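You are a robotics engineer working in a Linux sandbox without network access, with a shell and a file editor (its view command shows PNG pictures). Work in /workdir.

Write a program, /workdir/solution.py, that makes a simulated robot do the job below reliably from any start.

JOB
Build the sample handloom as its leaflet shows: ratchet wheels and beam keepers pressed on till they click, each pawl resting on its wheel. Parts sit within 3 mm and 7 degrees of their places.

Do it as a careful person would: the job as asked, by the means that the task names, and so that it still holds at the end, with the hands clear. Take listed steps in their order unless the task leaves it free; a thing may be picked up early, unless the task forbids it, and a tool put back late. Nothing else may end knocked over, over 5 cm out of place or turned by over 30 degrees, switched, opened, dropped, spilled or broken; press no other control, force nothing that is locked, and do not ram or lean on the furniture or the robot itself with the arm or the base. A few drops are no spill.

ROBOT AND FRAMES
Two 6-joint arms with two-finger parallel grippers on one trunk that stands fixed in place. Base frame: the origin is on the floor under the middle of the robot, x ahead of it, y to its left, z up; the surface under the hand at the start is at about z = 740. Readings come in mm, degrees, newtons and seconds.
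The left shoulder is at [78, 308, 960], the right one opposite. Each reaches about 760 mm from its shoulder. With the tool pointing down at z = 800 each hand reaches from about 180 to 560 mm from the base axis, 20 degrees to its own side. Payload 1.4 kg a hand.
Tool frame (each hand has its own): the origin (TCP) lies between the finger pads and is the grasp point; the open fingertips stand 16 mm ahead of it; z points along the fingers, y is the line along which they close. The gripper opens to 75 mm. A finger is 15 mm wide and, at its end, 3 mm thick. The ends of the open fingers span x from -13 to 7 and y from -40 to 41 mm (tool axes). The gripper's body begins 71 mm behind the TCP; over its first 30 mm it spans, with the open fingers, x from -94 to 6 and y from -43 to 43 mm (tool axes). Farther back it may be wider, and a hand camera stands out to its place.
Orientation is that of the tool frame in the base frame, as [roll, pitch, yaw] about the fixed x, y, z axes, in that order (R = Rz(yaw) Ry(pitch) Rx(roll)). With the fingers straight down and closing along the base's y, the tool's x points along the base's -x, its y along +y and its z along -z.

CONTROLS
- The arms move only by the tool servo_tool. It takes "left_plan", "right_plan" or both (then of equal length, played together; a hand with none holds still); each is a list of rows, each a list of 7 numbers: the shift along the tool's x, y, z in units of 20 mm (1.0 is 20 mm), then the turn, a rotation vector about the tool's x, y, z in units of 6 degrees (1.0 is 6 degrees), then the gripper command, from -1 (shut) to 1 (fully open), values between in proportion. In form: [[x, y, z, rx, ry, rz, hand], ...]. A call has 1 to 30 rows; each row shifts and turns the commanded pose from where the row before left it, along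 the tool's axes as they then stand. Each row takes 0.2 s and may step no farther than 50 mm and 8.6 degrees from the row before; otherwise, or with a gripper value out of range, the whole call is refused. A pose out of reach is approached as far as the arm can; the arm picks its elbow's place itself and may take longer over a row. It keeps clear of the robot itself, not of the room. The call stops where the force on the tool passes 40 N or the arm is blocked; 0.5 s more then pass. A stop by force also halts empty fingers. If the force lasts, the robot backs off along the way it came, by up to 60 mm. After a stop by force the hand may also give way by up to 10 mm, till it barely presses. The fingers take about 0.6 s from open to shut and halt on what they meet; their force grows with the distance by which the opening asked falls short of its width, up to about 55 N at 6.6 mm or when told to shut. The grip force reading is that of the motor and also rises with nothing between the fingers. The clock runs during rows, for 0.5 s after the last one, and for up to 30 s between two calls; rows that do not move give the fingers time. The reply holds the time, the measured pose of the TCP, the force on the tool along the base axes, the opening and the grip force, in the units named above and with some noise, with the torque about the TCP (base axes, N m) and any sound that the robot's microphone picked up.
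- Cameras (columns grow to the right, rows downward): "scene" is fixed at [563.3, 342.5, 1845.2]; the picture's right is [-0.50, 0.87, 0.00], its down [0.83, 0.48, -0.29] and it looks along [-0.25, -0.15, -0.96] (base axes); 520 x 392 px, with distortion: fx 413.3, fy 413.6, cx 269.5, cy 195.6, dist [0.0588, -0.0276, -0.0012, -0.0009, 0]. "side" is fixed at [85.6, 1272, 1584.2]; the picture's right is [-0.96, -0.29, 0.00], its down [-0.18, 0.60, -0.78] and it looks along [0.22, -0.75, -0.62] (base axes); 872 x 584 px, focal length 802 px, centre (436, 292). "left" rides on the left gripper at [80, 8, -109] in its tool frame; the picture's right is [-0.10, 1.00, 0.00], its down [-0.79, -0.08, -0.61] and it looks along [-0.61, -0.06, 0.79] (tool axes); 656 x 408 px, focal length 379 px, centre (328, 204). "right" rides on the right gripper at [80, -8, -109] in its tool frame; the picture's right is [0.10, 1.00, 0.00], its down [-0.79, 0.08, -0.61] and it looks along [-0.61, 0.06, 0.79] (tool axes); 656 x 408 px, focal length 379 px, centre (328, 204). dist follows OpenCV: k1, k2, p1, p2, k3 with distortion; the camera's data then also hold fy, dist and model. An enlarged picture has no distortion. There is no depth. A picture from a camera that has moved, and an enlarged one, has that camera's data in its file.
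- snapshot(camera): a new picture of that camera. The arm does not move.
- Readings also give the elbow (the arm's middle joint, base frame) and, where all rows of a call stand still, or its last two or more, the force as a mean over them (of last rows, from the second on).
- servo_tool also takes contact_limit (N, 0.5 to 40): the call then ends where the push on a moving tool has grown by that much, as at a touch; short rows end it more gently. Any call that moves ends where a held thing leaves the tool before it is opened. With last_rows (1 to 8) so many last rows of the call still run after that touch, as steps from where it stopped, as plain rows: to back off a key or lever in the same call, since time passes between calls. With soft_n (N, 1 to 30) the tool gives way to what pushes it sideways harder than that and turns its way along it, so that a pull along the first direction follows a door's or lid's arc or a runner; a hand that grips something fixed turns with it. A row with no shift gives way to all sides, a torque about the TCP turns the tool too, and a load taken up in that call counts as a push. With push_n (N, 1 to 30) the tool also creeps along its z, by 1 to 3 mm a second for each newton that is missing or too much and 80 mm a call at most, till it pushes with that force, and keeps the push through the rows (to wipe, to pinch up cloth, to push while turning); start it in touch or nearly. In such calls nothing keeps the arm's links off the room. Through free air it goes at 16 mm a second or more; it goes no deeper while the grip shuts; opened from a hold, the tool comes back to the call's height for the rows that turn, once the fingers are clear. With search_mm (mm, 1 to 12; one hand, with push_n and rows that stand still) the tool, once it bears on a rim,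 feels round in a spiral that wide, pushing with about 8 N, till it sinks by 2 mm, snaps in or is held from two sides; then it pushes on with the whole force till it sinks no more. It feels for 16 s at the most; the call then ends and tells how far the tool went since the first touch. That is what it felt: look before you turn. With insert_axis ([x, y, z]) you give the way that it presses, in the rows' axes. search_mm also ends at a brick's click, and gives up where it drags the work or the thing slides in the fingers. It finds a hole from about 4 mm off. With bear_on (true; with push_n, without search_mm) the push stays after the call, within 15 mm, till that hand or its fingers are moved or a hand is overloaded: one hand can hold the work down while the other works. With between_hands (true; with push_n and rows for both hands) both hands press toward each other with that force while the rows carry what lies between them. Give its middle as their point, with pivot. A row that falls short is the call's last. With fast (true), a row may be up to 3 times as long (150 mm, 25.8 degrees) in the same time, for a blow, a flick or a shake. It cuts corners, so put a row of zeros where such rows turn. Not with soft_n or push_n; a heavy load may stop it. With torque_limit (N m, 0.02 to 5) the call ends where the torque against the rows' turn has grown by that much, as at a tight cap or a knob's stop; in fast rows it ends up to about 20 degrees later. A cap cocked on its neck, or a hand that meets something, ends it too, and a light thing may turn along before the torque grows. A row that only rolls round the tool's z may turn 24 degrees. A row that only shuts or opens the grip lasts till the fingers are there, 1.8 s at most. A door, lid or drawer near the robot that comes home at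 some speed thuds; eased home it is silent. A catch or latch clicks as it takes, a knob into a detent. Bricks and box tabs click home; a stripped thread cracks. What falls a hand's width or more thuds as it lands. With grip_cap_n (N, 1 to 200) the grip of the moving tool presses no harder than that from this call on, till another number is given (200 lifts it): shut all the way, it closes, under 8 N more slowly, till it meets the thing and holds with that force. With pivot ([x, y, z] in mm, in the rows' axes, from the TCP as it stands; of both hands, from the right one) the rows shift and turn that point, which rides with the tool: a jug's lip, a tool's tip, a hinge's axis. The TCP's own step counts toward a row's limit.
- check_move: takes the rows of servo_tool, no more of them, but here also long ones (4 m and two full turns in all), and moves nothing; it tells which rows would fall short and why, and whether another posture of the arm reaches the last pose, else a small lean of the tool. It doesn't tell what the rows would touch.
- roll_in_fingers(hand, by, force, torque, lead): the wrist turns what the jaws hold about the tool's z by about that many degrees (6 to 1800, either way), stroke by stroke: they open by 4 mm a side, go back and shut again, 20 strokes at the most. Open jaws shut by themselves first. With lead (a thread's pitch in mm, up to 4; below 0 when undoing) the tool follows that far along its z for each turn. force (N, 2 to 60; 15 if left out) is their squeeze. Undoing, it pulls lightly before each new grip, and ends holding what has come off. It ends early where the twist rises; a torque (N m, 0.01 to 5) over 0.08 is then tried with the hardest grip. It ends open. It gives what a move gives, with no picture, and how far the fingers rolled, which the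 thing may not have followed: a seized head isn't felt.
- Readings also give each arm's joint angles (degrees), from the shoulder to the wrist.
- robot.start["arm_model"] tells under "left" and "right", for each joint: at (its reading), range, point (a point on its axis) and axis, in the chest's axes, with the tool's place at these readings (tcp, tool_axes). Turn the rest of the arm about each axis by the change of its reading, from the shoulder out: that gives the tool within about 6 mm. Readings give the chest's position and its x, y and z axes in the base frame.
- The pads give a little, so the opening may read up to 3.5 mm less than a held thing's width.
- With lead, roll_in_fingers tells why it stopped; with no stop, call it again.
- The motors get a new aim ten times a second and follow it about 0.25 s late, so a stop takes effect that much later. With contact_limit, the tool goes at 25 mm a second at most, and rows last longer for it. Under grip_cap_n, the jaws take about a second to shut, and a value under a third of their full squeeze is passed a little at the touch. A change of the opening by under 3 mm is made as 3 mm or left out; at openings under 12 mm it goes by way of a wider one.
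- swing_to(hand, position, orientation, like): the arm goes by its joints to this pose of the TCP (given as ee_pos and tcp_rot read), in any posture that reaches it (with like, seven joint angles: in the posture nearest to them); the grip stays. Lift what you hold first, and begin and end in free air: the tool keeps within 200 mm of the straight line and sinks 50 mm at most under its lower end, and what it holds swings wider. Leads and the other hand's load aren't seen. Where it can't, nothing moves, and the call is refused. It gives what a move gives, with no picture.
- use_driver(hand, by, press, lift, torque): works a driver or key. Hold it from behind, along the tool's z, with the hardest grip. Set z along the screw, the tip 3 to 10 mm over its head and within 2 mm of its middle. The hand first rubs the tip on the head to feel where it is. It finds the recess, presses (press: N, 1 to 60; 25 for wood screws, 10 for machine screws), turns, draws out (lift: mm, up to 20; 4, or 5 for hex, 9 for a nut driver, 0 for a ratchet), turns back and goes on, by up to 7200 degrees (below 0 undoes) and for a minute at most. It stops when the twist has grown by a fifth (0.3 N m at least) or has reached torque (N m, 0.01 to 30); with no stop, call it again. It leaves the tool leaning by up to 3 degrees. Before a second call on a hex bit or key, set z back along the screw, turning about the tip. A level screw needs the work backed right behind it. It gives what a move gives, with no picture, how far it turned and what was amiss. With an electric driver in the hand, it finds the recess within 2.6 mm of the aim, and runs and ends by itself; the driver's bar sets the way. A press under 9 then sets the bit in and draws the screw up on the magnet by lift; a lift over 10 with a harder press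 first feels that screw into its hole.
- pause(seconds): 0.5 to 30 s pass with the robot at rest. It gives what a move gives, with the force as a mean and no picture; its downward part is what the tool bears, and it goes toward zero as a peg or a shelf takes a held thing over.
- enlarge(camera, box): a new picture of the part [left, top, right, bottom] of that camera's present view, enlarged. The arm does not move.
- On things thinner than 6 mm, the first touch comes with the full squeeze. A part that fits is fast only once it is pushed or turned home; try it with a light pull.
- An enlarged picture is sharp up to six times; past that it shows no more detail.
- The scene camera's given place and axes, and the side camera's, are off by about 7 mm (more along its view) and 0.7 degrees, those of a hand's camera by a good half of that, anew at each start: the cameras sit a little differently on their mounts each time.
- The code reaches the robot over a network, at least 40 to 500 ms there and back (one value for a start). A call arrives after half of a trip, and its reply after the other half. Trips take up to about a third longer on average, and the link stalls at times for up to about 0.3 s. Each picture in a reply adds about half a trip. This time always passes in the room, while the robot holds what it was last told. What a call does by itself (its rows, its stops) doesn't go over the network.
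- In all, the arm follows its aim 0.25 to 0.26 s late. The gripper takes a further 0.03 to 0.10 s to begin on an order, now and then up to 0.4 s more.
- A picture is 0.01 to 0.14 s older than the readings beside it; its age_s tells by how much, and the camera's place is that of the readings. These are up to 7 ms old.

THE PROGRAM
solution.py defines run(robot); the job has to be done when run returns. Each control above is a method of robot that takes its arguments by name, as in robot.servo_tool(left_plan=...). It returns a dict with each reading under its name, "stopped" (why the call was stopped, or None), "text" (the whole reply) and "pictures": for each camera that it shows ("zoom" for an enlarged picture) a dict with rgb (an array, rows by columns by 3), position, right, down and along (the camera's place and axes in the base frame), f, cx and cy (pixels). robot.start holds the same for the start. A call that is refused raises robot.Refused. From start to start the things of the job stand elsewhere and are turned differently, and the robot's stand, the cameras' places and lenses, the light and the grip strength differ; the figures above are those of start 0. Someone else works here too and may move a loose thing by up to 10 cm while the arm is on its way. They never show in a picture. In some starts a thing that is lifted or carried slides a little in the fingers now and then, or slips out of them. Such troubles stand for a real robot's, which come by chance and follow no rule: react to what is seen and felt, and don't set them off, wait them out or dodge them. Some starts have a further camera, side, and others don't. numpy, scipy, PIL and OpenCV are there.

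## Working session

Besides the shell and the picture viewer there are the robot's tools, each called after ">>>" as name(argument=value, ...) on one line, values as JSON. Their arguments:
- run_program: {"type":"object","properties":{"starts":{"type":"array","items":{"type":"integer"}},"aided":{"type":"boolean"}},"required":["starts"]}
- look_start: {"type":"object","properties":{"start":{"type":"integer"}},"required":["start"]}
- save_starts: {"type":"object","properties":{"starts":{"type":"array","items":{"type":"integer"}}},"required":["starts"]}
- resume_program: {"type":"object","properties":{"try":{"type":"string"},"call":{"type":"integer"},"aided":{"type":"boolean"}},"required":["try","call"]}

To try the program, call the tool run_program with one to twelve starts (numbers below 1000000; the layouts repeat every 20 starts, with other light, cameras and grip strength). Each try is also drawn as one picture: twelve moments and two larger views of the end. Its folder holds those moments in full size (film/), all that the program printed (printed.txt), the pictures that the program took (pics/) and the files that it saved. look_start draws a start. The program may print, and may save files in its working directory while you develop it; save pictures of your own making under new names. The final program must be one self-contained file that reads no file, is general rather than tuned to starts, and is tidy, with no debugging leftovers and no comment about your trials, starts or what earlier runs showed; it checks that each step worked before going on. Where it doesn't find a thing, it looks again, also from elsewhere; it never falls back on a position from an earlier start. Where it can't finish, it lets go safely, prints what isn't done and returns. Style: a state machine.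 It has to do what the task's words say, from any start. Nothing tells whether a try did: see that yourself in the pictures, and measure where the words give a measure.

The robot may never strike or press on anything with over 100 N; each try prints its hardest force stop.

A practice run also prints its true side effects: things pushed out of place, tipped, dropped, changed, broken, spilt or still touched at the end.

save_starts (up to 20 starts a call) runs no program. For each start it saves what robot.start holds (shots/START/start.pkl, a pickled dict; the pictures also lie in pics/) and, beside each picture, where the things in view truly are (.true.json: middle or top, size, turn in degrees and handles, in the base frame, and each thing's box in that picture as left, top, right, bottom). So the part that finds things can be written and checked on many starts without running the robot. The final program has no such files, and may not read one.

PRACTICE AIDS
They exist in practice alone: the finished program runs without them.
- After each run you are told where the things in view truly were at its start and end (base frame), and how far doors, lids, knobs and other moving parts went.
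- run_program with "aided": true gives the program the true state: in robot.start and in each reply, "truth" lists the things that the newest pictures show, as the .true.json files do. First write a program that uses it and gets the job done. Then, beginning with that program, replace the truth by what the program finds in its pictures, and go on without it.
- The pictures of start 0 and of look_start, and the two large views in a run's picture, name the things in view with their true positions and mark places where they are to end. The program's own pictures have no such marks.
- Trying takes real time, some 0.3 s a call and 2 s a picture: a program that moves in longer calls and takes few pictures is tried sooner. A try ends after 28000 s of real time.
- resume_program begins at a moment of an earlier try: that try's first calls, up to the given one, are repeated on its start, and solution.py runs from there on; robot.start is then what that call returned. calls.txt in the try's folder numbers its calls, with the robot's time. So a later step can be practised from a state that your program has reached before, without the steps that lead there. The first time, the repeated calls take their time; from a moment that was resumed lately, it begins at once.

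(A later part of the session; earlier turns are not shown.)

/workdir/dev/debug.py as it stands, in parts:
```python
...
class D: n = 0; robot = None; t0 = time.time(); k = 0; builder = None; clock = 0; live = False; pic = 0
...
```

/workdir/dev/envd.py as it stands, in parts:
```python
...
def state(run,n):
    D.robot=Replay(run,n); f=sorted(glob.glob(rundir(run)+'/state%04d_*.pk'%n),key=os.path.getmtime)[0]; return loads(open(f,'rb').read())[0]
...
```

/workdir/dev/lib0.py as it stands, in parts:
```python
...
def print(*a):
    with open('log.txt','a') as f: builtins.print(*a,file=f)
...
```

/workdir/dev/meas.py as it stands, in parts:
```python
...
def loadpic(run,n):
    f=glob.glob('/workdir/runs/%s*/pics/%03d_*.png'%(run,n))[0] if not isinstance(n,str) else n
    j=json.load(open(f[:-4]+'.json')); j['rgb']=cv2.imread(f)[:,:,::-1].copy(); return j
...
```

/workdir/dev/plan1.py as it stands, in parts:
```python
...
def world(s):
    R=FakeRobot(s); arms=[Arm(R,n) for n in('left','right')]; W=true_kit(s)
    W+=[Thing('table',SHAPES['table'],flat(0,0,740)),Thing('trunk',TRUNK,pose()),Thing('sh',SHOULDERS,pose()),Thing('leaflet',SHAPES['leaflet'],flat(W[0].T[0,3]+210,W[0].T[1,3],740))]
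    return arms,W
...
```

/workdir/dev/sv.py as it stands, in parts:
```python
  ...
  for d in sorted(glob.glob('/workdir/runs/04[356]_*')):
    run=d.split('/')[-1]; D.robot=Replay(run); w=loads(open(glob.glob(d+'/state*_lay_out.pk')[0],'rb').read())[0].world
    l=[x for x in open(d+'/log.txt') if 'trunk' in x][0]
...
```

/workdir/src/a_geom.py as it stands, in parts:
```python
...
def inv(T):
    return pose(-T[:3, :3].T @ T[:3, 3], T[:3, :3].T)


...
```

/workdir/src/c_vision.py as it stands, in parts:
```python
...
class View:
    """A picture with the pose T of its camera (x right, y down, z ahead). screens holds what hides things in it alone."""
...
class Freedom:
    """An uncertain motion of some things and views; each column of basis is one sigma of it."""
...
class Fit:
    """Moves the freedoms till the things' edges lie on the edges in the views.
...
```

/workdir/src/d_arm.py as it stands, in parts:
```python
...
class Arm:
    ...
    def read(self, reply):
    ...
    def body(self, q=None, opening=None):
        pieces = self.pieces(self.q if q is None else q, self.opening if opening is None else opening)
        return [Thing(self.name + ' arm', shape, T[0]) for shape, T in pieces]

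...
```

```bash
cd /workdir; cat src/b_models.py; cat dev/debug.py; cat dev/mk.py dev/envd.py
```

```text
# ---------------------------------------------------------------- the kit

TABLE = 740.0
ANY, WOOD, TAN, SIDE, BROWN, GREY, RED, YELLOW, WHITE, BLUE, CRIMSON, METAL = range(12)


def tint(green, blue, slant, long, narrow):
    """A colour as an ellipse in the plane of log(G/R) and log(B/R)."""
    way = unit([slant, 1.0])
    return [green, blue, way[0] / long, way[1] / long, way[1] / narrow, -way[0] / narrow]


PALETTE = np.array([
    [0] * 6, tint(-0.38, -0.88, 0.42, 0.42, 0.10), tint(-0.29, -0.70, 0.42, 0.38, 0.10),
    tint(-0.54, -1.25, 0.28, 0.70, 0.15), tint(-0.29, -0.52, 0.45, 0.55, 0.14),
    tint(-0.04, -0.08, 0.45, 0.30, 0.12), tint(-0.92, -1.35, 0.55, 0.50, 0.18),
    tint(-0.28, -2.10, 0.03, 0.90, 0.20), tint(-0.09, -0.22, 0.50, 0.28, 0.10),
    tint(0.35, 0.85, 0.55, 0.45, 0.14), tint(-1.30, -1.45, 0.70, 0.55, 0.22), [0] * 6])
SHADES = {WHITE: 1, GREY: -1, BROWN: -1}

ORIGIN = (0, 0, 0)


def mirrored(make):
    return [make(s) for s in (-1, 1)]


def base_shape():
    """The origin is the middle of the top; x runs along the grooves."""
    deep = (-14, 0)
    solids = [box((-160, 160), (-105, 105), (-22, -14), WOOD), box((-160, 160), (-53.5, 53.5), deep, WOOD)]
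    for s in (-1, 1):
        solids += [box((-160, 160), (s * 91.5, s * 105), deep, WOOD), box((-160, 160), (s * 74.5, s * 78.5), deep, WOOD)]
        solids += mirrored(lambda t: box((t * 145.5, t * 160), (s * 78.5, s * 91.5), deep, WOOD))
        solids += mirrored(lambda t: box((t * 12.5, t * 160), (s * 53.5, s * 74.5), deep, WOOD))
    return Shape(solids)


def comb(xs, half, lows, highs, colour):
    return [box(xs[i:i + 2], (-half, half), zs, colour) for i, zs in enumerate(zip(lows, highs))]


def side_shape(pinned):
    xs = [-145, -133.6, -122.4, -91.6, -78.4, -60, -46.5, -23.5, 60, 78.4, 91.6, 122.4, 133.6, 145]
    tops = [80, 62, 80, 48.6, 80, 105, 97, 105, 80, 48.6, 80, 62, 80]
    pins = mirrored(lambda s: rod((s * 42, 0, 83.7), Y, (-25.5, -6), 3.8, METAL)) if pinned else []
    return Shape(comb(xs, 6, [0] * 13, tops, SIDE) + pins)


def beam_shape(yarn):
    """x runs from the steel stub to the knob."""
    core = [((-110, -94.8), 4, METAL), ((-94.8, 92.6), 6, WOOD), ((-77.5, 77.5), 15, WOOD), ((92.6, 107.6), 16.9, WOOD)]
    return Shape([rod(ORIGIN, X, *piece) for piece in core + yarn])


def wheel_shape():
    """Its flanks mirror whatever is near, so only the toothed rims of its faces are looked for."""
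    rim = [turn(Z, 22.5 * k + a) @ (r, 0, 0) for k in range(16) for a, r in ((-8, 20), (-2.5, 22), (2.5, 22), (8, 20))]
    body = Solid([turn(Z, 22.5 * k) @ (21, 0, z) for k in range(16) for z in (-6.9, 6.9)], METAL, seen=False)
    face = Solid([turn(Z, 45 * k) @ (16, 0, z) for k in range(8) for z in (-7, 7)], GREY, seen=False)
    lines = [(a + z * Z, b + z * Z) for a, b in zip(rim, rim[1:] + rim[:1]) for z in (-7, 7)]
    return Shape([body, face], mirrored(lambda s: ((0, 0, 7 * s), Z, 4.6)), lines, spacing=1.5)


def pawl_shape():
    """The origin is the middle of the hole; x runs to the tip."""
    shank = Solid([(x, s * y, z) for x, y in ((4, 7.5), (52, 4.8), (54.7, 0)) for s in (-1, 1) for z in (-5, 5)], RED)
    return Shape([rod(ORIGIN, Z, (-5, 5), 9, RED), shank], holes=mirrored(lambda s: ((0, 0, 5 * s), Z, 4.3)), spacing=1.5)


def tray_solids(ys):
    rim = (5.5, 15.5)
    return ([box((-160, 160), ys, (0, 5.5), TAN), box((-160, 160), (ys[0], ys[0] + 5), rim, TAN),
             box((-160, 160), (ys[1] - 5, ys[1]), rim, TAN)]
            + mirrored(lambda s: box((s * 155, s * 160), (ys[0] + 5, ys[1] - 5), rim, TAN)))


def frame_tray_shape():
    solids = tray_solids((-250.5, 35.5))
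    for s in (-1, 1):
        solids += [box((s * 37, s * 53), ys, (5.5, 23), TAN)
                   for ys in ((-197, -191.5), (-180.5, -149.5), (-138.5, -107.5), (-96.5, -50.5), (-37.5, -6.5), (6.5, 20))]
        solids += [box((s * 105.5, s * 139), (-229, -191), (5.5, 27), TAN)]
    return Shape(solids, spacing=3)


def fittings_tray_shape():
    solids = tray_solids((-128, 148)) + [box((-125, 125), (-111.3, -85), (5.5, 26.5), TAN)]
    for ys in ((28, 41.5), (54.5, 105.5), (118.5, 131)):
        solids += mirrored(lambda s: box((s * 81, s * 89), ys, (5.5, 37.5), TAN))
    return Shape(solids, spacing=3)


SHAPES = {
    'table': Shape([box((-200, 1200), (-900, 1200), (-30, 0), ANY, seen=False)]),
    'leaflet': Shape([Solid([(x, y, z) for x, z in ((0, 0), (150, 258), (190, 0)) for y in (-210, 210)], WHITE)],
                     spacing=6, berth=12),
    'base': base_shape(),
    'frame tray': frame_tray_shape(),
    'fittings tray': fittings_tray_shape(),
    'plain side': side_shape(False),
    'pinned side': side_shape(True),
    'rail': Shape(comb([-103, -92, -78, 78, 92, 103], 5, [0, 18, 0, 18, 0], [44] * 5, WOOD)),
    'post': Shape([box((-12, 12), (-10, 10), (0, 40), WOOD), box((-12, 12), (-10, 2), (40, 110), WOOD)]
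                  + mirrored(lambda s: box((s * 5.6, s * 12), (2, 10), (40, 110), WOOD))),
    'heddle': Shape([box((-61.5, 61.5), (-5, 5), zs, BROWN) for zs in ((0, 12.5), (77.3, 90))]
                    + mirrored(lambda s: box((s * 52, s * 61.5), (-5, 5), (12.5, 77.3), BROWN))
                    + [box((-55, 55), (-1, 1), (5, 85), METAL, seen=False)]),
    'cloth beam': beam_shape([((-60, 60), 17, WHITE)]),
    'warp beam': beam_shape([((24 * k - 60, 24 * k - 36), 20, (BLUE, CRIMSON)[k % 2]) for k in range(5)]),
    'shuttle': Shape([box((-100, 100), (-10.8, 10.8), (-5, 5), WOOD),
                      Solid([(s * x, t * y, u * z) for x, y, z in ((53.5, 10.8, 6.5), (50.5, 13.5, 6.5), (50.5, 10.8, 9.5))
                             for s in (-1, 1) for t in (-1, 1) for u in (-1, 1)], YELLOW, soft=True)]),
    'wheel': wheel_shape(),
    'pawl': pawl_shape(),
    'keeper': Shape([box((-15, 15), (-7.5, 7.5), (0, 12), BROWN), box((-6, 6), (-6, 6), (-17, 0), BROWN)], spacing=1.0),
}

# The heights at which parts can rest on the things that hold them.
FLOORS = {'base': 0.0, 'frame tray': 5.5, 'fittings tray': 5.5}

# Where the parts are packed, in the frame of their tray.
PACKING = {
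    'frame tray': [('plain side', flat(0, 0, 9)), ('pinned side', flat(0, -44, 9)), ('rail', flat(0, -102, 9)),
                   ('rail', flat(0, -144, 9)), ('heddle', flat(0, -186, 9)),
                   ('post', flat(-122, -210, 9, 90)), ('post', flat(122, -210, 9, 90))],
    'fittings tray': [('cloth beam', flat(0, 112, 32)), ('warp beam', flat(0, 48, 32)), ('shuttle', flat(0, 0, 15.5))]
    + [('wheel', flat(x, -50, 13)) for x in (-115, -45)] + [('pawl', flat(x, -50, 11)) for x in (8, 86)]
    + [('keeper', flat(x, -98, 27)) for x in (-105, -35, 35, 105)],
}



# ================================================================ DEV ONLY
import pickle, io, os, time, builtins, traceback, base64, zlib
np.set_printoptions(precision=1, suppress=True, linewidth=200)
_SH = dict(SHAPES); _SH.update(F0=FINGERS[0], F1=FINGERS[1], PALM=PALM, HAND=HAND, L0=LINKS[0], L1=LINKS[1], L2=LINKS[2], TRUNK=TRUNK, SHO=SHOULDERS)
_ID = {id(v): k for k, v in _SH.items()}
class D: n = 0; robot = None; t0 = time.time(); k = 0; builder = None; clock = 0; live = False; pic = 0
def log(*a):
    if not D.live: return builtins.print(*a)
    with open('log.txt', 'a') as f: builtins.print(D.n, *a, file=f)
class _P(pickle.Pickler):
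    def persistent_id(s, o):
        if id(o) in _ID: return 'S' + _ID[id(o)]
        if isinstance(o, Spy): return 'robot'
        if isinstance(o, type) and globals().get(o.__name__) is o: return 'C' + o.__name__
class _U(pickle.Unpickler):
    def persistent_load(s, k): return D.robot if k == 'robot' else _SH[k[1:]] if k[0] == 'S' else globals()[k[1:]]
View.screens = []
def dumps(o):
    b = io.BytesIO(); _P(b, 2).dump(o); return zlib.compress(b.getvalue())
def loads(b): return _U(io.BytesIO(zlib.decompress(b))).load()
def _slim(r): return {k: v for k, v in r.items() if k not in ('pictures', 'arm_model', 'truth')}
class Spy:
    def __init__(s, r): s.r = r; s.start = r.start; s.Refused = r.Refused; s.truth = r.start.get('truth')
    def __getattr__(s, name):
        f = getattr(s.r, name)
        def call(**kw):
            D.n += 1
            r = f(**kw)
            if r.get('truth'): s.truth = r['truth']
            if r.get('pictures'): D.pic = D.n; open('piclist.txt', 'a').write('%d\n' % D.n)
            D.clock = r.get('clock', D.clock)
            t = r.get('text', '')
            if r.get('stopped'): log('   STOPPED', r['stopped'])
            odd = [l for l in t.split('\n') if not l.startswith(('left_', 'right_', 'chest', 'left j', 'right j', 'clock'))]
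            if odd and name == 'servo_tool': log('   TEXT', odd, {k: v for k, v in r.items() if not k.startswith(('left', 'right', 'chest', 'clock', 'text', 'pictures', 'truth'))})
            with open('calls.pk', 'ab') as o: pickle.dump((D.n, name, kw, _slim(r)), o)
            return r
        return call
_read = Arm.read
def _read2(s, r): _read(s, _slim(r))
Arm.read = _read2
def overlay(fit, view, gamma=.7):
    im = np.ascontiguousarray((255 * (view.rgb[:, :, ::-1] / 255) ** gamma).astype(np.uint8))
    for m in fit.marks:
        if m.view is view:
            for p, t in zip(m.pixels, m.trust): cv2.circle(im, tuple(int(round(c * 16)) for c in p), 14, (0, 255, 0) if t > .55 else (0, 0, 255), -1, cv2.LINE_AA, 4)
    return im
_fit = Fit.__init__
def _fit2(s, views, things, scene, freedoms, *a, **k):
    before = {t: t.T for t in list(things) + list(views)}; t0 = time.time()
    _fit(s, views, things, scene, freedoms, *a, **k)
    D.fit = s
    if getattr(D, 'quiet', False): return
    def mv(t):
        p = apply(before[t], t.shape.middle) if isinstance(t, Thing) else before[t][:3, 3]
        d = untwist(t.T @ inv(before[t]), p); return '%s %.1f' % (d[:3], np.degrees(np.linalg.norm(d[3:])))
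    D.k += 1; own = [f.members[0] for f in freedoms if len(f.members) == 1 and f.basis.shape[1] == 6]
    log('   fit', D.k, 'sc %.0f' % s.score, 'cam', mv(views[0]), '|', ' | '.join('%s %.2f/%d %s' % (t.name, s.support[t], s.count[t], mv(t) if i < 2 or t in own else '') for i, t in enumerate([t for t in things if s.count[t] or t in own])), '%.1fs' % (time.time() - t0))
    if D.live:
        for i, v in enumerate(views[::-1][:3 if len(views) < 4 and D.n > 33 else 1]): cv2.imwrite('f%04d_%d.jpg' % (D.k, D.pic - i), overlay(s, v), [1, 80])
    D.fit = s
Fit.__init__ = _fit2
_play = Arm.play
def _play2(s, qs, **k):
    ok = _play(s, qs, **k)
    if D.live:
        with open('joints.pk', 'ab') as o: pickle.dump((D.n, s.name, np.array(qs), s.q, s.force, k), o)
    return ok
Arm.play = _play2
_look = World.look
def _look2(s, *a, **k):
    if D.live: open('look%04d.pk' % (D.n + 1), 'wb').write(dumps((s, a, k)))
    return _look(s, *a, **k)
World.look = _look2
def _wrap(name):
    f = getattr(Builder, name)
    def state(s, *a, **k):
        if D.live:
            open('state%04d_%s.pk' % (D.n, name), 'wb').write(dumps((s, name, D.n, D.k)))
            log('==', name, getattr(getattr(s, 'place', None), 'kind', ''), 'clock %.0f real %.0f' % (D.clock, time.time() - D.t0))
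            if STOP and STOP(s, name): raise KeyboardInterrupt
        try: return f(s, *a, **k)
        except Setback as e: log('   SETBACK', e); raise
        finally:
            if name == 'check' and s.part in s.world.built:
                w = s.world; log('   placed', *('%.1f' % v for v in apart(s.part.T, w.base.T @ w.built[s.part])))
                log('   play', ' '.join('%s%s' % (t.name[:4], (inv(w.base.T) @ t.T)[:3, 3] - T[:3, 3]) for t, T in w.built.items() if D.fit.count.get(t, 0) > 30))
    state.__name__ = name
    setattr(Builder, name, state)
import re as _re, inspect as _in
for _n in STATES: _wrap(_n)
def run(robot):
    D.robot = Spy(robot); D.live = True; D.t0 = time.time()
    try:
        if RESUME:
            b, name, D.n, D.k = loads(base64.b64decode(RESUME))
            D.robot.start = dict(robot.start, pictures={c: dict(p, rgb=np.zeros(p['rgb'], np.uint8)) for c, p in CAMS.items()})
            for old, new in zip(sum(b.steps, []), sum(leaflet_steps(), [])): old.fitting, old.T, old.home, old.settling = new.fitting, new.T, new.home, new.settling
            for p in b.places:
                if p.done and p.kind == 'pawl': b.world.built[p.part] = min(p.home @ kind_of('pawl').alike, key=lambda T: apart(T, b.world.built[p.part])[1])
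            for a in b.world.arms: a.__dict__.setdefault('squeeze', 200); a.__dict__.setdefault('width', a.opening)
            for k, v in dict(setbacks=0, misses=[], rested=None, inspections=0, hauls=0).items(): b.__dict__.setdefault(k, v)
            if 'holding' not in b.__dict__:
                b.holding = next((l for l in [*b.legs, b.giving] if l and l.arm.load), None)
                if name not in ('insert', 'release'): b.insertion = None
            if getattr(b, 'insertion', None) and b.place: b.insertion.fitting = b.place.fitting
        else:
            b, name = Builder(D.robot), 'rise'
        D.builder = b
        if EXPERIMENT: EXPERIMENT(b, name)
        else: b.run(getattr(b, name))
    except KeyboardInterrupt: log('stopped on purpose')
    except Exception: log(traceback.format_exc()); builtins.print(traceback.format_exc()[-100:])
    log('END clock %.0f real %.0f' % (D.clock, time.time() - D.t0))
def true_of(name,near):
    ts=[t for t in (D.robot.truth or []) if name in t['name']]
    return min(ts,key=lambda t:np.linalg.norm(np.array(t['centre'])-near)) if ts else None
def show(I,tag='',truth=False):
    a=I.arm; R=inv(I.frame)@a.tool@a.grip@inv(I.seated)@I.frame; t=''
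    if truth:
        a.robot.snapshot(camera=a.name); t=true_of(a.load.name.split()[-1],a.load.T[:3,3]); t=t and (t['centre'],t['foot_top_z'],t['yaw'],t['tilt'])
    log(tag,'at',I.where(),'tilt',np.degrees(rotvec(R)),'F',a.force@I.frame[:3,:3],t)
def extra(a): return [l for l in a.reply['text'].split('\n') if not l.startswith(('left_','right_','chest','left j','right j'))]

def _trace(name, cls=Insertion):
    f = getattr(cls, name)
    def g(s, *a, **k):
        r = f(s, *a, **k)
        if name == 'lead': show(s, '      L')
        elif name == 'bear': show(s, '      B%.0f%s' % (a[0], np.array(a[1]) if len(a) > 1 else ''))
        elif name == 'measure': show(s, '    measure shift %s' % s.shift)
        elif name == 'hover': show(s, '    hover %s' % s.signs)
        elif name == 'attempt': log('    ATTEMPT', s.part.name, r)
        return r
    setattr(cls, name, g)
for _n in ('lead', 'bear', 'hover', 'measure', 'attempt'): _trace(_n)
_trace('attempt', Threading)
_cb = Press.bear
def _cb2(s, f):
    _cb(s, f); a = s.arm
    log('      C%d' % f, 'tip', s.where() - s.foothold, 'open', a.opening, 'F', a.force @ s.world.base.T[:3, :3], 'off %.0f %.1f' % apart(a.tool, a.aimed), a.clicked)
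Press.bear = _cb2

def _tr(cls, name, fmt):
    f = getattr(cls, name)
    def g(s, *a, **k):
        r = f(s, *a, **k)
        if name == 'guesses': r = list(r)
        log('   ' + name.upper(), fmt(s, r, *a)); return r
    setattr(cls, name, g)
_tr(Search, 'guesses', lambda s, r, v, c: (c, ['%.2f %s' % (x, T[:3, 3]) for x, T in sorted(r, key=lambda g: -g[0])[:1]]))
_tr(Search, 'examine', lambda s, r, g: ('%.2f' % r[0], 'from', g[:3, 3], 'to', r[1][:3, 3], 'up', r[1][2, :3].round(2).tolist()))
_tr(Builder, 'effort', lambda s, r, T: '%s %.0f %.1f' % (T[:2, 3], heading(T), r))
_tr(Planner, 'plan', lambda s, r, *a: '%s %.1f %s' % (s.part.name, r[0], [(l.arm.name, l.ending) for l in r[1]]))

_ident = Search.identify
def _ident2(s, views, guess):
    live, D.live, quiet = D.live, False, getattr(D, 'quiet', False)
    if live:
        pack = [(dict(v.__dict__, rgb=None), cv2.imencode('.png', v.rgb.round().astype(np.uint8))[1]) for v in views]
        open('ident%04d.pk' % D.n, 'wb').write(dumps((s, pack, guess, D.robot.truth)))
    D.quiet = True; t0 = time.time()
    try:
        r = _ident(s, views, guess); keep = s.part.T; s.polish(views, r[1]); s.part.T = keep
    finally: D.live, D.quiet = live, quiet
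    if live:
        log('   ident %.0fs' % (time.time() - t0), [(int((m.trust > .55).sum()), len(m.trust)) for m in D.fit.marks])
        cv2.imwrite('z_id%04d.jpg' % D.n, np.hstack([cv2.resize(overlay(D.fit, v), (int(300 * v.size[0] / v.size[1]), 300)) for v in views]), [1, 80])
    return r
Search.identify = _ident2
# mk.py [final] [resume=RUN:CALL] [stop=expr] [exp=file]
import sys,glob,re,base64,json,os,cv2
a=dict((x.split('=',1)+[1])[:2] for x in sys.argv[1:])
src='\n\n'.join(open(f).read().strip('\n')+'\n' for f in sorted(glob.glob('/workdir/src/*.py')))
if 'final' not in a:
    b=src[src.index('class Builder'):]
    states=sorted(set(re.findall(r'self\.(\w+)\b(?!\(|\.|\[)',' '.join(re.findall(r'return .*',b))))&set(re.findall(r'def (\w+)\(self\)',b))|{'rise','recover','give_up'}); states=[x for x in states if x not in('held','part','places')]
    head='\nSTATES=%r\nSTOP=%s\nEXPERIMENT=None\nRESUME=None\n'%(states,'lambda s,name:'+a['stop'] if 'stop' in a else None)
    if 'resume' in a:
        run,call=a['resume'].split(':'); d=glob.glob('/workdir/runs/%s*'%run)[0]
        f=sorted(glob.glob(d+'/state%04d_*.pk'%int(call.split('_')[0])),key=os.path.getmtime); f=[x for x in f if '_' not in call or x.endswith(call.split('_',1)[1]+'.pk')][0]
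        start=d.split('start')[-1]; cams={}
        for c in('scene','left','right'):
            g=[x for x in sorted(glob.glob('/workdir/runs/*_start%s/pics/000_%s.json'%(start,c)))][0]
            j=json.load(open(g)); j['rgb']=cv2.imread(g[:-4]+'png').shape; cams[c]=j
        head+='RESUME=%r\nCAMS=%r\n'%(base64.b64encode(open(f,'rb').read()),cams); print('resume',os.path.basename(d),os.path.basename(f))
    src+=head+open('/workdir/dev/debug.py').read()
    if 'exp' in a: src+='\n'+open(a['exp']).read()
compile(src,'s','exec'); open(a.get('out','/workdir/solution.py'),'w').write(src); print(len(src.split('\n')),'lines')
exec(open('/workdir/dev/env.py').read())
STATES=[];STOP=None
exec(compile(open('/workdir/dev/debug.py').read(),'debug','exec'))
def undist(p):
    Km=np.array([[p['f'],0,p['cx']-.5],[0,p.get('fy',p['f']),p['cy']-.5],[0,0,1]])
    q=dict(p); q['rgb']=cv2.undistort(p['rgb'],Km,np.array(p.get('dist',[0]*5)),None,K(p)); return q
def rundir(r): return glob.glob('/workdir/runs/%s*'%r)[0]
class Replay:
    "hands back the recorded pictures from call n on"
    def __init__(s,run,n=0):
        s.d=rundir(run); s.n=n; s.start={'pictures':{c:loadpic(None,sorted(glob.glob('/workdir/runs/*_start%s/pics/000_%s.png'%(s.d.split('start')[-1],c)))[0]) for c in('scene','left','right')}}
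    def _next(s):
        ns=[int(x) for x in open(s.d+'/piclist.txt')]; fs=sorted([f for f in glob.glob(s.d+'/pics/*.png') if not os.path.basename(f).startswith('000_')],key=lambda f:int(os.path.basename(f).split('_')[0]))
        i=[k for k,n in enumerate(ns) if n>s.n][0]; s.n=ns[i]; f=fs[i-len(ns)]
        return {'pictures':{f.split('_')[-1][:-4]:loadpic(None,f)}}
    def snapshot(s,**k): return s._next()
    def enlarge(s,**k): return s._next()
def state(run,n):
    D.robot=Replay(run,n); f=sorted(glob.glob(rundir(run)+'/state%04d_*.pk'%n),key=os.path.getmtime)[0]; return loads(open(f,'rb').read())[0]
def relook(run,n):
    D.robot=Replay(run,n-1); return loads(open(rundir(run)+'/look%04d.pk'%n,'rb').read())
def calls(run):
    out=[];f=open(rundir(run)+'/calls.pk','rb')
    try:
        while 1: out.append(pickle.load(f))
    except EOFError: return out
def stream(run,name):
    out=[];f=open(rundir(run)+'/'+name,'rb')
    try:
        while 1: out.append(pickle.load(f))
    except EOFError: return out
```

```bash
cd /workdir; cat dev/env.py dev/ed.py dev/fake.py dev/tr.py dev/sum.sh dev/lg.sh; ls runs | sed 's/_start/ /' | awk '{a[$1]=a[$1]" "$2} END{for(k in a) print k, a[k]}' | sort | tail -14; du -sh runs; df -h /workdir | tail -1
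```

```text
import re,json,glob,pickle,sys,time,os
os.environ.setdefault('OPENBLAS_NUM_THREADS','1')
exec(open('/workdir/dev/meas.py').read())
for _f in sorted(glob.glob('/workdir/src/[b-y]_*.py')): exec(compile(open(_f).read(),_f,'exec'))
_s=open('/workdir/dev/pm.py').read(); exec(_s[_s.index('def draw'):_s.index('def layout')])
def kit(base,lt,rt):
    W=[Thing('base',SHAPES['base'],flat(base[0],base[1],762,base[2]))]
    for n,p in(('frame tray',lt),('fittings tray',rt)):
        T=flat(p[0],p[1],740,p[2]); W.append(Thing(n,SHAPES[n],T)); W+=[Thing(k,SHAPES[k],T@P) for k,P in PACKING[n]]
    return W
def truth(s):
    seen={}
    for f in glob.glob(f'/workdir/shots/{s%20}/pics/*.true.json'):
        for t in json.load(open(f))['things']: seen[(t['name'],tuple(t['centre']))]=t
    return list(seen.values())
def true_kit(s):
    T=truth(s); g=lambda n:[t for t in T if t['name']==n][0]; f=lambda n,o=0:g(n)['centre'][:2]+[g(n)['yaw']+o]
    return kit(f('loom base'),f('plain loom side'),f('sample shuttle',90))
def read_pose(r,h): return pose(r[h+'_ee_pos'],Rotation.from_euler('xyz',r[h+'_tcp_rot'],degrees=True).as_matrix())
class FakeRobot:
    def __init__(s,n=0): s.start=pickle.load(open(f'/workdir/shots/{n}/start.pkl','rb'))
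def hulls(view,things,im=None,col=(0,255,0),gamma=.6):
    if im is None: im=np.ascontiguousarray((255*(view.rgb[:,:,::-1]/255)**gamma).astype(np.uint8))
    for t in things:
        for s in t.shape.solids:
            u,d=view.project(apply(t.T,s.corners))
            if d.min()>20: cv2.polylines(im,[(cv2.convexHull(u.astype(np.float32))*4).astype(np.int32)],True,col,1,cv2.LINE_AA,2)
    return im
def sub(f,a,b,n=1):
    f='/workdir/'+f; s=open(f).read(); assert s.count(a)>=1,(f,a); open(f,'w').write(s.replace(a,b) if n==0 else s.replace(a,b,n))
def cut(f,a,b,new):
    f='/workdir/'+f; s=open(f).read(); i=s.index(a); j=s.index(b,i) if b else len(s); open(f,'w').write(s[:i]+new+s[j:])
A,B,C,D,E,F,G,H=['src/'+x+'.py' for x in 'a_geom b_models c_vision d_arm e_plan f_loom g_world h_build'.split()]
exec(open('/workdir/dev/envd.py').read())
class Fake:
    "perfect kinematics, the same pictures again and again: only good for finding exceptions"
    class Refused(Exception): pass
    def __init__(s,world,run):
        s.w=world; s.start=Replay(run).start; s.truth=None
        s.T={a.name:a.nominal@frames(a.aim[None])[3,0] for a in world.arms}; s.o={a.name:a.opening for a in world.arms}
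    def servo_tool(s,**k):
        for h in s.T:
            for r in k.get(h+'_plan',[]):
                s.T[h]=s.T[h]@pose(np.array(r[:3])*20,rot(np.radians(np.array(r[3:6])*6))); s.o[h]=max((r[6]+1)*37.5,13)
        out={'stopped':None}
        for h,T in s.T.items(): out.update({h+'_ee_pos':T[:3,3],h+'_tcp_rot':Rotation.from_matrix(T[:3,:3]).as_euler('xyz',degrees=True),h+'_opening':s.o[h],h+'_contact_force':[0,0,0]})
        return out
    def snapshot(s,camera): return {'pictures':{camera:s.start['pictures'][camera]}}
    def enlarge(s,camera,box): return {'pictures':{'zoom':s.start['pictures'][camera]}}
def faked(run,n):
    b=state(run,n); f=Fake(b.world,run); b.world.robot=f; D.robot=f
    for a in b.world.arms: a.robot=f
    return b
# tr.py RUN START part : compact traces of attempts
import sys,re
run,starts,part=sys.argv[1],sys.argv[2].split(','),sys.argv[3]
for st in starts:
    cur=[]
    for l in open('/workdir/runs/%s_start%s/log.txt'%(run,st)):
        m=re.match(r'(\d+) +(L|B\d+(?:\[.*?\])?|hover|measure).*?at \[(.*?)\]',l)
        if m:
            u,v,w=map(float,m.group(3).split()); k=m.group(2); k=re.sub(r'\[.*\]','s',k)[:4] if k[0]=='B' else k[0]
            cur.append('%s %.0f,%.0f,%.0f'%(k,u,v,w))
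        if 'ATTEMPT' in l:
            if part in l: 
                i=max(j for j,c in enumerate(cur) if c[0]=='h'); c=cur[i:]; c=[x for j,x in enumerate(c) if j==0 or x!=c[j-1]]
                print(st,l.split()[0],l.split()[-1],' '.join(c[:int(sys.argv[4]) if len(sys.argv)>4 else 60]).replace('-0,','0,'))
            cur=[]
#!/bin/bash
for d in /workdir/runs/$1_start*; do echo "-- ${d##*start}: $(grep -E 'ATTEMPT|placed|SETB|STOPP|Error' $d/log.txt | sed -E 's/ +/ /g; s/ATTEMPT //; s/(\.[0-9])[0-9]+/\1/g; s/ True/+/; s/ False/-/; s/^[0-9]+ placed/=/; s/ (side|beam)//' | cut -c1-90 | tr '\n' ';' | sed 's/;=/=/g' | cut -c1-${2:-700})"; done
#!/bin/bash
# lg.sh RUN FROMCALL [TOCALL] [width]
d=$(ls -d /workdir/runs/$1* | head -1); awk -v a=${2:-0} -v b=${3:-99999} '($1+0>=a && $1+0<=b) || $1!~/^[0-9]+$/' $d/log.txt | cut -c1-${4:-200}
033  0
034  0
035  0
036  0
037  0
038  0
039  0
040  0
041  0
042  0
043  0 10 13 15 3 4
044  1 11 13 15 16 18 3 5 7 8
045  11 13 15 16 18 3 7 8
046  24 25 27 28 30 33
2.9G	runs
/dev/vda        252G  4.6G   77G   6% /
```

```bash
cd /workdir; cat dev/t.py | head -40; head -50 runs/046_start27/log.txt | cut -c1-220
```

```text
exec(open('/workdir/dev/envd.py').read())
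import re
for d in sorted(glob.glob('/workdir/runs/04[3456]_*')):
    L=[l for l in open(d+'/log.txt') if ' arm ' in l and 'fit' in l]
    print(d[-10:].replace('start',''),end=' ')
    for side in ('left','right'):
        l=[x for x in L if side+' arm' in x][-1]; print(re.sub(' +',' ',re.search(r'cam (\[.*?\] \S+)',l).group(1)),'/'.join(re.findall(r'(\d\.\d\d)/',l)),end=' ')
    print()
0 == rise  clock 0 real 0
4 == survey  clock 10 real 3
5    fit 1 sc 177 cam [-0. -0.  0.] 0.0 | fittings tray 0.87/258 [-3.9 -1.7 -1.3] 0.6 | cloth beam 0.89/65 [-4.9 -1.7 -1.1] 0.6 | warp beam 0.79/102  | shuttle 0.95/56  | wheel 0.42/26  | wheel 0.65/26  | pawl 1.00/24  |
5    fit 2 sc 93 cam [-0. -0.  0.] 0.0 | fittings tray 0.71/256 [-2.2 -1.3  7.8] 1.0 | cloth beam 0.20/75 [-1.4 -1.5  6.7] 1.0 | warp beam 0.07/105  | shuttle 0.47/55  | wheel 0.28/25  | wheel 0.22/27  | pawl 0.00/24  | 
5    fit 3 sc 53 cam [-0. -0.  0.] 0.0 | fittings tray 0.30/259 [-5.3  8.4 -3.6] 2.6 | cloth beam 0.16/64 [-0.7  8.9 -4.1] 2.6 | warp beam 0.20/94  | shuttle 0.33/52  | wheel 0.17/23  | wheel 0.14/22  | pawl 0.00/21  | p
5    fit 4 sc 70 cam [-0. -0.  0.] 0.0 | fittings tray 0.35/259 [ -7.6  -4.3 -12.3] 3.4 | cloth beam 0.38/68 [ -2.   -1.9 -12.3] 3.4 | warp beam 0.45/102  | shuttle 0.44/54  | wheel 0.32/22  | wheel 0.36/22  | pawl 0.00/
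5    fit 5 sc 81 cam [-0. -0.  0.] 0.0 | base 0.98/217 [  0.1   3.3 -10.5] 0.5 0.0s
5    fit 6 sc 43 cam [-0. -0.  0.] 0.0 | base 0.57/254 [ -1.2  -7.5 -12.1] 1.9 0.0s
5    fit 7 sc 43 cam [-0. -0.  0.] 0.0 | base 0.60/253 [ -0.9  -8.8 -10.1] 0.5 0.1s
5    fit 8 sc 16 cam [-0. -0.  0.] 0.0 | base 0.14/255 [ 0.7  0.6 -0.7] 0.6 0.0s
5    fit 9 sc 76 cam [-0. -0.  0.] 0.0 | frame tray 0.54/177 [ -2.8   4.1 -10.5] 3.2 | plain side 0.06/101 [-8.   4.9 -7.8] 3.2 | pinned side 0.38/105  | rail 0.50/50  | rail 0.70/46  | heddle 0.53/57  | post 0.20/25  | 
5    fit 10 sc 87 cam [-0. -0.  0.] 0.0 | frame tray 0.49/228 [ 0.2 10.9 -3.4] 1.6 | plain side 0.42/120 [-1.2 10.5 -4.1] 1.6 | pinned side 0.45/107  | rail 0.88/49  | rail 0.07/59  | heddle 0.06/68  | post 0.04/26  | po
5    fit 11 sc 171 cam [-0. -0.  0.] 0.0 | frame tray 0.90/178 [  2.2   3.7 -13.1] 1.4 | plain side 0.94/104 [  0.6   4.4 -14.9] 1.4 | pinned side 0.85/116  | rail 0.96/47  | rail 1.00/45  | heddle 0.84/61  | post 0.90/3
5    fit 12 sc 68 cam [-0. -0.  0.] 0.0 | frame tray 0.36/258 [-3.   1.3  1.5] 1.4 | plain side 0.25/108 [-3.   3.4  1.8] 1.4 | pinned side 0.27/117  | rail 0.14/57  | rail 0.16/57  | heddle 0.19/64  | post 0.50/36  | po
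5    fit 13 sc 45 cam [-0. -0.  0.] 0.0 | leaflet 0.93/128 [ 1.6  3.7 -2.8] 1.1 0.0s
5    fit 14 sc 18 cam [-0. -0.  0.] 0.0 | leaflet 0.45/130 [1.6 2.1 1.9] 1.3 0.0s
5    fit 15 sc 46 cam [-0. -0.  0.] 0.0 | leaflet 0.94/131 [ 5.4  3.6 -2.7] 1.1 0.0s
5    fit 16 sc 11 cam [-0. -0.  0.] 0.0 | leaflet 0.32/99 [ 0.3  3.5 -4. ] 1.3 0.0s
8    fit 17 sc 774 cam [4.3 2.5 9.9] 0.8 | fittings tray 0.78/715 [ 3.  15.3  0. ] 0.5 | base 0.80/919 [ 4.1 17.1  0. ] 0.4 | frame tray 0.82/781  | leaflet 0.88/197  | trunk 0.81/179  1.7s
8 == calibrate  clock 10 real 20
10    fit 18 sc 17 cam [ 7.   1.6 -0.1] 0.3 | left arm 0.08/62 [0. 0. 0.] 0.0 | left arm 0.95/61 [ 0. -0.  0.] 0.0 0.1s
10    fit 19 sc 157 cam [-12.2   3.    9. ] 2.3 | fittings tray 0.65/40 [0. 0. 0.] 0.0 | base 0.89/151 [0. 0. 0.] 0.0 | frame tray 0.78/145  | plain side 0.91/150  | pinned side 0.91/150  0.6s
12    fit 20 sc 35 cam [4.  2.4 4.6] 0.5 | left arm 0.09/130 [0. 0. 0.] 0.0 | left arm 0.94/126 [ 0. -0.  0.] 0.0 0.1s
12    fit 21 sc 109 cam [11.6 -6.   3. ] 0.8 | base 1.00/15 [0. 0. 0.] 0.0 | frame tray 0.82/147 [0. 0. 0.] 0.0 | plain side 0.86/148  | pinned side 0.85/150  0.3s
14    fit 22 sc 55 cam [6.9 1.6 0.3] 0.4 | left arm 0.06/189 [0. 0. 0.] 0.0 | left arm 0.96/183 [ 0. -0.  0.] 0.0 0.1s
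14    fit 23 sc 123 cam [-9.7  6.3 -1.7] 0.3 | fittings tray 0.31/121 [0. 0. 0.] 0.0 | base 0.67/153 [0. 0. 0.] 0.0 | frame tray 0.48/148  | cloth beam 0.52/65  | warp beam 0.43/76  | plain side 0.47/150  | pinned side 0
16    fit 24 sc 78 cam [6.8 1.8 0.5] 0.4 | left arm 0.10/252 [0. 0. 0.] 0.0 | left arm 0.96/244 [ 0. -0.  0.] 0.0 0.1s
16    fit 25 sc 183 cam [ 3.3  1.1 -3.5] 0.9 | fittings tray 0.56/152 [0. 0. 0.] 0.0 | base 0.90/164 [0. 0. 0.] 0.0 | frame tray 0.87/147  | cloth beam 0.83/148  | warp beam 0.71/147  0.7s
18    fit 26 sc 97 cam [6.6 1.9 0.4] 0.5 | left arm 0.10/310 [0. 0. 0.] 0.0 | left arm 0.95/305 [ 0. -0.  0.] 0.0 0.2s
18    fit 27 sc 133 cam [ 1.5 -6.5 -2.4] 0.9 | base 0.88/146 [0. 0. 0.] 0.0 | frame tray 0.88/150 [0. 0. 0.] 0.0 | plain side 0.81/105  | pinned side 0.72/157  0.3s
20    fit 28 sc 118 cam [6.6 1.8 0.4] 0.5 | left arm 0.10/372 [0. 0. 0.] 0.0 | left arm 0.95/366 [ 0. -0.  0.] 0.0 0.3s
20    fit 29 sc 178 cam [-14.6   1.   -5.8] 0.7 | fittings tray 0.70/151 [0. 0. 0.] 0.0 | base 0.87/150 [0. 0. 0.] 0.0 | frame tray 0.74/148  | cloth beam 0.87/78  | warp beam 0.67/63  | plain side 0.89/84  | pinned side
23    fit 30 sc 34 cam [ 0.2 -3.   1.1] 0.3 | right arm 0.97/58 [ 0. -0.  0.] 0.0 | right arm 0.84/57 [ 0.  0. -0.] 0.0 0.1s
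23    fit 31 sc 183 cam [-22.8  14.5  -6.4] 5.0 | fittings tray 0.83/154 [0. 0. 0.] 0.0 | base 0.86/146 [0. 0. 0.] 0.0 | frame tray 0.90/134  | cloth beam 0.75/110  | warp beam 0.83/42  | plain side 0.89/44  | pinned sid
25    fit 32 sc 66 cam [ 0.3 -3.1  0.9] 0.3 | right arm 0.93/116 [ 0. -0.  0.] 0.0 | right arm 0.90/114 [ 0.  0. -0.] 0.0 0.1s
25    fit 33 sc 223 cam [-1.9 -3.3  1.1] 0.8 | fittings tray 0.76/149 [0. 0. 0.] 0.0 | base 0.90/147 [0. 0. 0.] 0.0 | frame tray 0.87/110  | cloth beam 0.83/156  | warp beam 0.82/150  | plain side 0.66/59  | pinned side 
27    fit 34 sc 104 cam [ 0.3 -3.   1. ] 0.3 | right arm 0.94/174 [ 0. -0.  0.] 0.0 | right arm 0.92/171 [ 0.  0. -0.] 0.0 0.3s
27    fit 35 sc 195 cam [ 0.6 -1.7 -1.2] 0.2 | fittings tray 0.76/148 [0. 0. 0.] 0.0 | base 0.77/159 [0. 0. 0.] 0.0 | frame tray 0.83/150  | cloth beam 0.75/151  | warp beam 0.81/149  1.4s
28 == lay_out  clock 73 real 63
28    PLAN plain side 0.3 [('left', 'place')]
28    PLAN pinned side 0.1 [('left', 'place')]
28    PLAN post 7.0 [('left', 'put down')]
28    PLAN post 0.9 [('left', 'place')]
28    PLAN rail 0.0 [('left', 'place')]
28    PLAN rail 1.7 [('left', 'place')]
28    PLAN cloth beam 7.9 [('right', 'pass'), ('left', 'place')]
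28    PLAN warp beam 8.2 [('right', 'pass'), ('left', 'place')]
28    PLAN wheel 8.0 [('right', 'pass'), ('left', 'place')]
28    PLAN wheel 8.0 [('right', 'pass'), ('left', 'place')]
28    PLAN keeper 7.7 [('right', 'put down')]
```

```bash
cd /workdir; cp -r src src_old8; cat > dev/t.py <<'EOF'
exec(open('/workdir/dev/envd.py').read())
D.quiet=True
def pics(d):
    ns=[int(x) for x in open(d+'/piclist.txt')]; fs=sorted([f for f in glob.glob(d+'/pics/*.png') if not os.path.basename(f).startswith('000_')],key=lambda f:int(os.path.basename(f).split('_')[0]))
    return list(zip(ns,fs[-len(ns):]))
for d in sorted(glob.glob('/workdir/runs/04[3456]_*')):
    run=os.path.basename(d)
    try: n=int(re.findall(r'state(\d+)_lay_out',' '.join(sorted(glob.glob(d+'/state*_lay_out.pk'))))[0])
    except Exception: print(run,'none'); continue
    b=state(run,8 if os.path.exists(d+'/state0008_calibrate.pk') else int(glob.glob(d+'/state*_calibrate.pk')[0].split('state')[1][:4]))
    out=[]
    for arm in b.world.arms:
        P=[loadpic(None,f) for k,f in pics(d) if k<=n and f.endswith(arm.name+'.png')]
        fingers,nominal=arm.body()[:3],arm.mount
        for t in fingers: t.T=inv(arm.tool)@t.T
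        res=[]
        for k in (1,len(P)):
            views=[View(p,nominal) for p in P[:k]]
            fit=Fit(views,fingers[:2],fingers,[Freedom(views,nominal[:3,3],(2.5,2.5,7),0.25,nominal[:3,:3])],64)
            res.append('%s %.2f/%.2f'%((inv(nominal)@views[0].T)[:3,3],*fit.support.values()))
        out.append(' '.join(res))
    print(run[:3],run[9:],re.sub(' +',' ',' | '.join(out)))
EOF
python3 dev/t.py
```

```text
043 0 [1.7 3.1 1.2] 0.96/0.96 [1.5 3.5 1.1] 0.95/0.96 | [-0.7 -2.2 -4.1] 0.96/0.93 [-0.5 -2.2 -4.1] 0.96/0.95
043 10 [1.2 2.7 3.7] 0.95/0.98 [1.2 2.7 3.6] 0.95/0.95 | [-0.7 0.3 0.8] 0.97/0.95 [-0.6 0.3 0.7] 0.96/0.94
043 13 [-2. -2.5 -5.3] 0.96/0.95 [-2. -2.5 -5.3] 0.91/0.93 | [-2.4 0.8 0.5] 0.96/0.96 [-2.4 0.5 0.4] 0.97/0.96
043 15 [6.2 0.9 1.5] 0.89/0.95 [6.3 1. 1.4] 0.94/0.92 | [-0.5 0.6 1.6] 0.97/0.95 [-0.5 0.5 1.5] 0.97/0.96
043 3 [1.7 0.2 3.1] 0.95/0.97 [1.6 0.3 2.9] 0.96/0.97 | [-4.2 0.8 -7.6] 1.00/0.96 [-4.3 0.8 -7.9] 0.97/0.95
043 4 [ 1.3 1.7 -4.4] 0.98/1.00 [ 1.2 2. -4.8] 0.95/0.97 | [ 0.6 -1. -1. ] 0.97/0.96 [ 0.6 -0.8 -1.2] 0.96/0.97
044 1 [-1.6 2.1 2.9] 0.98/1.00 [-1.9 2.4 2.8] 0.95/0.98 | [-0.5 1. -8.3] 1.00/0.98 [-0.6 1. -8.5] 0.97/0.96
044 11 [ 1.9 2. -5.1] 0.94/0.98 [ 1.9 1.9 -5.3] 0.95/0.95 | [ 0.3 -1.6 -1.5] 0.93/0.95 [ 0.5 -1.6 -1.8] 0.94/0.96
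044 13 [-2. -2.5 -5.3] 0.96/0.93 [-2. -2.5 -5.4] 0.90/0.91 | [-2.4 0.7 0.5] 0.93/0.96 [-2.4 0.5 0.4] 0.97/0.96
044 15 [6.3 0.9 1.5] 0.91/0.96 [6.5 0.9 1.4] 0.93/0.94 | [-0.5 0.6 1.5] 0.93/0.96 [-0.5 0.5 1.5] 0.95/0.96
044 16 [-2.1 0.4 2.1] 0.96/0.97 [-2.1 0.7 2. ] 0.96/0.96 | [-4.5 2.6 6.4] 0.96/0.91 [-4.4 2.7 6.3] 0.96/0.96
044 18 [ 4. -0.6 -1.1] 0.96/0.96 [ 3.8 -0.8 -1.3] 0.96/0.95 | [-1.3 2.8 -5.4] 0.94/0.96 [-1.3 2.9 -5.5] 0.95/0.92
044 3 [1.7 0.2 3.1] 0.95/0.98 [1.7 0.3 2.9] 0.96/0.97 | [-4.2 0.8 -7.5] 0.98/0.94 [-4.2 0.9 -7.8] 0.98/0.94
044 5 [-1.3 3.1 -1.7] 0.96/0.96 [-1.3 3.7 -2. ] 0.94/0.94 | [ 2.3 -1. 4.9] 0.93/0.97 [ 2.4 -1.2 5.1] 0.94/0.95
044 7 [ 0.2 3.3 -4.3] 1.00/0.94 [ 0.4 3.6 -4.4] 0.96/0.96 | [-3.1 0.4 4. ] 0.97/0.93 [-3.1 0.4 3.9] 0.95/0.94
044 8 [0.2 0.3 6.1] 0.95/0.95 [0.3 0.4 6.1] 0.95/0.95 | [-0.5 0.9 5.1] 0.97/0.95 [-0.5 0.7 5. ] 0.96/0.96
045 11 [ 1.9 1.9 -5. ] 0.94/0.98 [ 1.8 1.9 -5.3] 0.95/0.96 | [ 0.2 -1.6 -1.5] 0.95/0.93 [ 0.3 -1.6 -1.7] 0.95/0.96
045 13 [-2.1 -2.5 -5.2] 0.96/0.95 [-2. -2.5 -5.3] 0.92/0.91 | [-2.4 0.8 0.5] 0.95/0.96 [-2.5 0.5 0.4] 0.96/0.96
045 15 [6.3 0.9 1.5] 0.91/0.96 [6.4 1. 1.4] 0.94/0.92 | [-0.5 0.6 1.5] 0.95/0.96 [-0.5 0.5 1.5] 0.97/0.96
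045 16 [-2. 0.5 2.1] 0.96/0.98 [-2.1 0.7 1.9] 0.96/0.96 | [-4.5 2.6 6.4] 0.96/0.93 [-4.5 2.7 6.4] 0.95/0.95
045 18 [ 4. -0.6 -1.1] 0.96/0.98 [ 3.8 -0.8 -1.3] 0.96/0.96 | [-1.3 2.8 -5.4] 0.94/0.96 [-1.3 2.9 -5.6] 0.95/0.92
045 3 [1.7 0.2 3. ] 0.95/0.98 [1.7 0.3 2.9] 0.95/0.96 | [-4.3 0.8 -7.6] 0.98/0.94 [-4.4 0.9 -7.9] 0.96/0.94
045 7 [ 0.1 3.3 -4.5] 1.00/0.94 [ 0.3 3.5 -4.5] 0.96/0.96 | [-3.1 0.4 3.9] 0.97/0.95 [-3.1 0.3 3.8] 0.95/0.91
045 8 [0.2 0.3 6.1] 0.95/0.97 [0.2 0.4 6.1] 0.95/0.95 | [-0.5 0.8 4.9] 0.97/0.93 [-0.5 0.7 4.9] 0.97/0.94
046 24 [-2.2 5. 3.9] 0.95/0.95 [-2.4 5.5 3.7] 0.95/0.95 | [ 2.2 2.5 -6.1] 0.96/0.98 [ 2.3 2.9 -6. ] 0.96/0.94
046 25 [-1. 1.9 6. ] 0.98/0.96 [-1.1 1.9 5.9] 0.95/0.96 | [-1.7 0.8 0.6] 0.95/0.96 [-1.8 1.1 0.6] 0.96/0.96
046 27 [ -1.9 -5.2 -15.6] 0.93/0.96 [ -1.9 -5.3 -15.7] 0.92/0.94 | [-3.2 -1. 0.6] 0.97/0.84 [-3.1 -1.1 0.5] 0.94/0.92
046 28 [-1.5 4.9 -1.7] 0.92/0.96 [-1.6 5.2 -1.6] 0.96/0.98 | [-4.7 -2. 9.1] 0.97/0.95 [-4.7 -1.7 9.1] 0.95/0.93
046 30 [3.1 2.4 3.5] 0.96/0.96 [3.4 2.6 3.6] 0.95/0.94 | [ 3.8 3.5 -1.7] 0.95/0.94 [ 3.9 3.6 -1.8] 0.96/0.94
046 33 [2.9 2.7 4. ] 0.95/0.96 [2.9 3.4 3.7] 0.96/0.93 | [ 0.1 -0.4 2. ] 0.97/0.96 [ 0.2 -0.5 1.8] 0.97/0.96
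```

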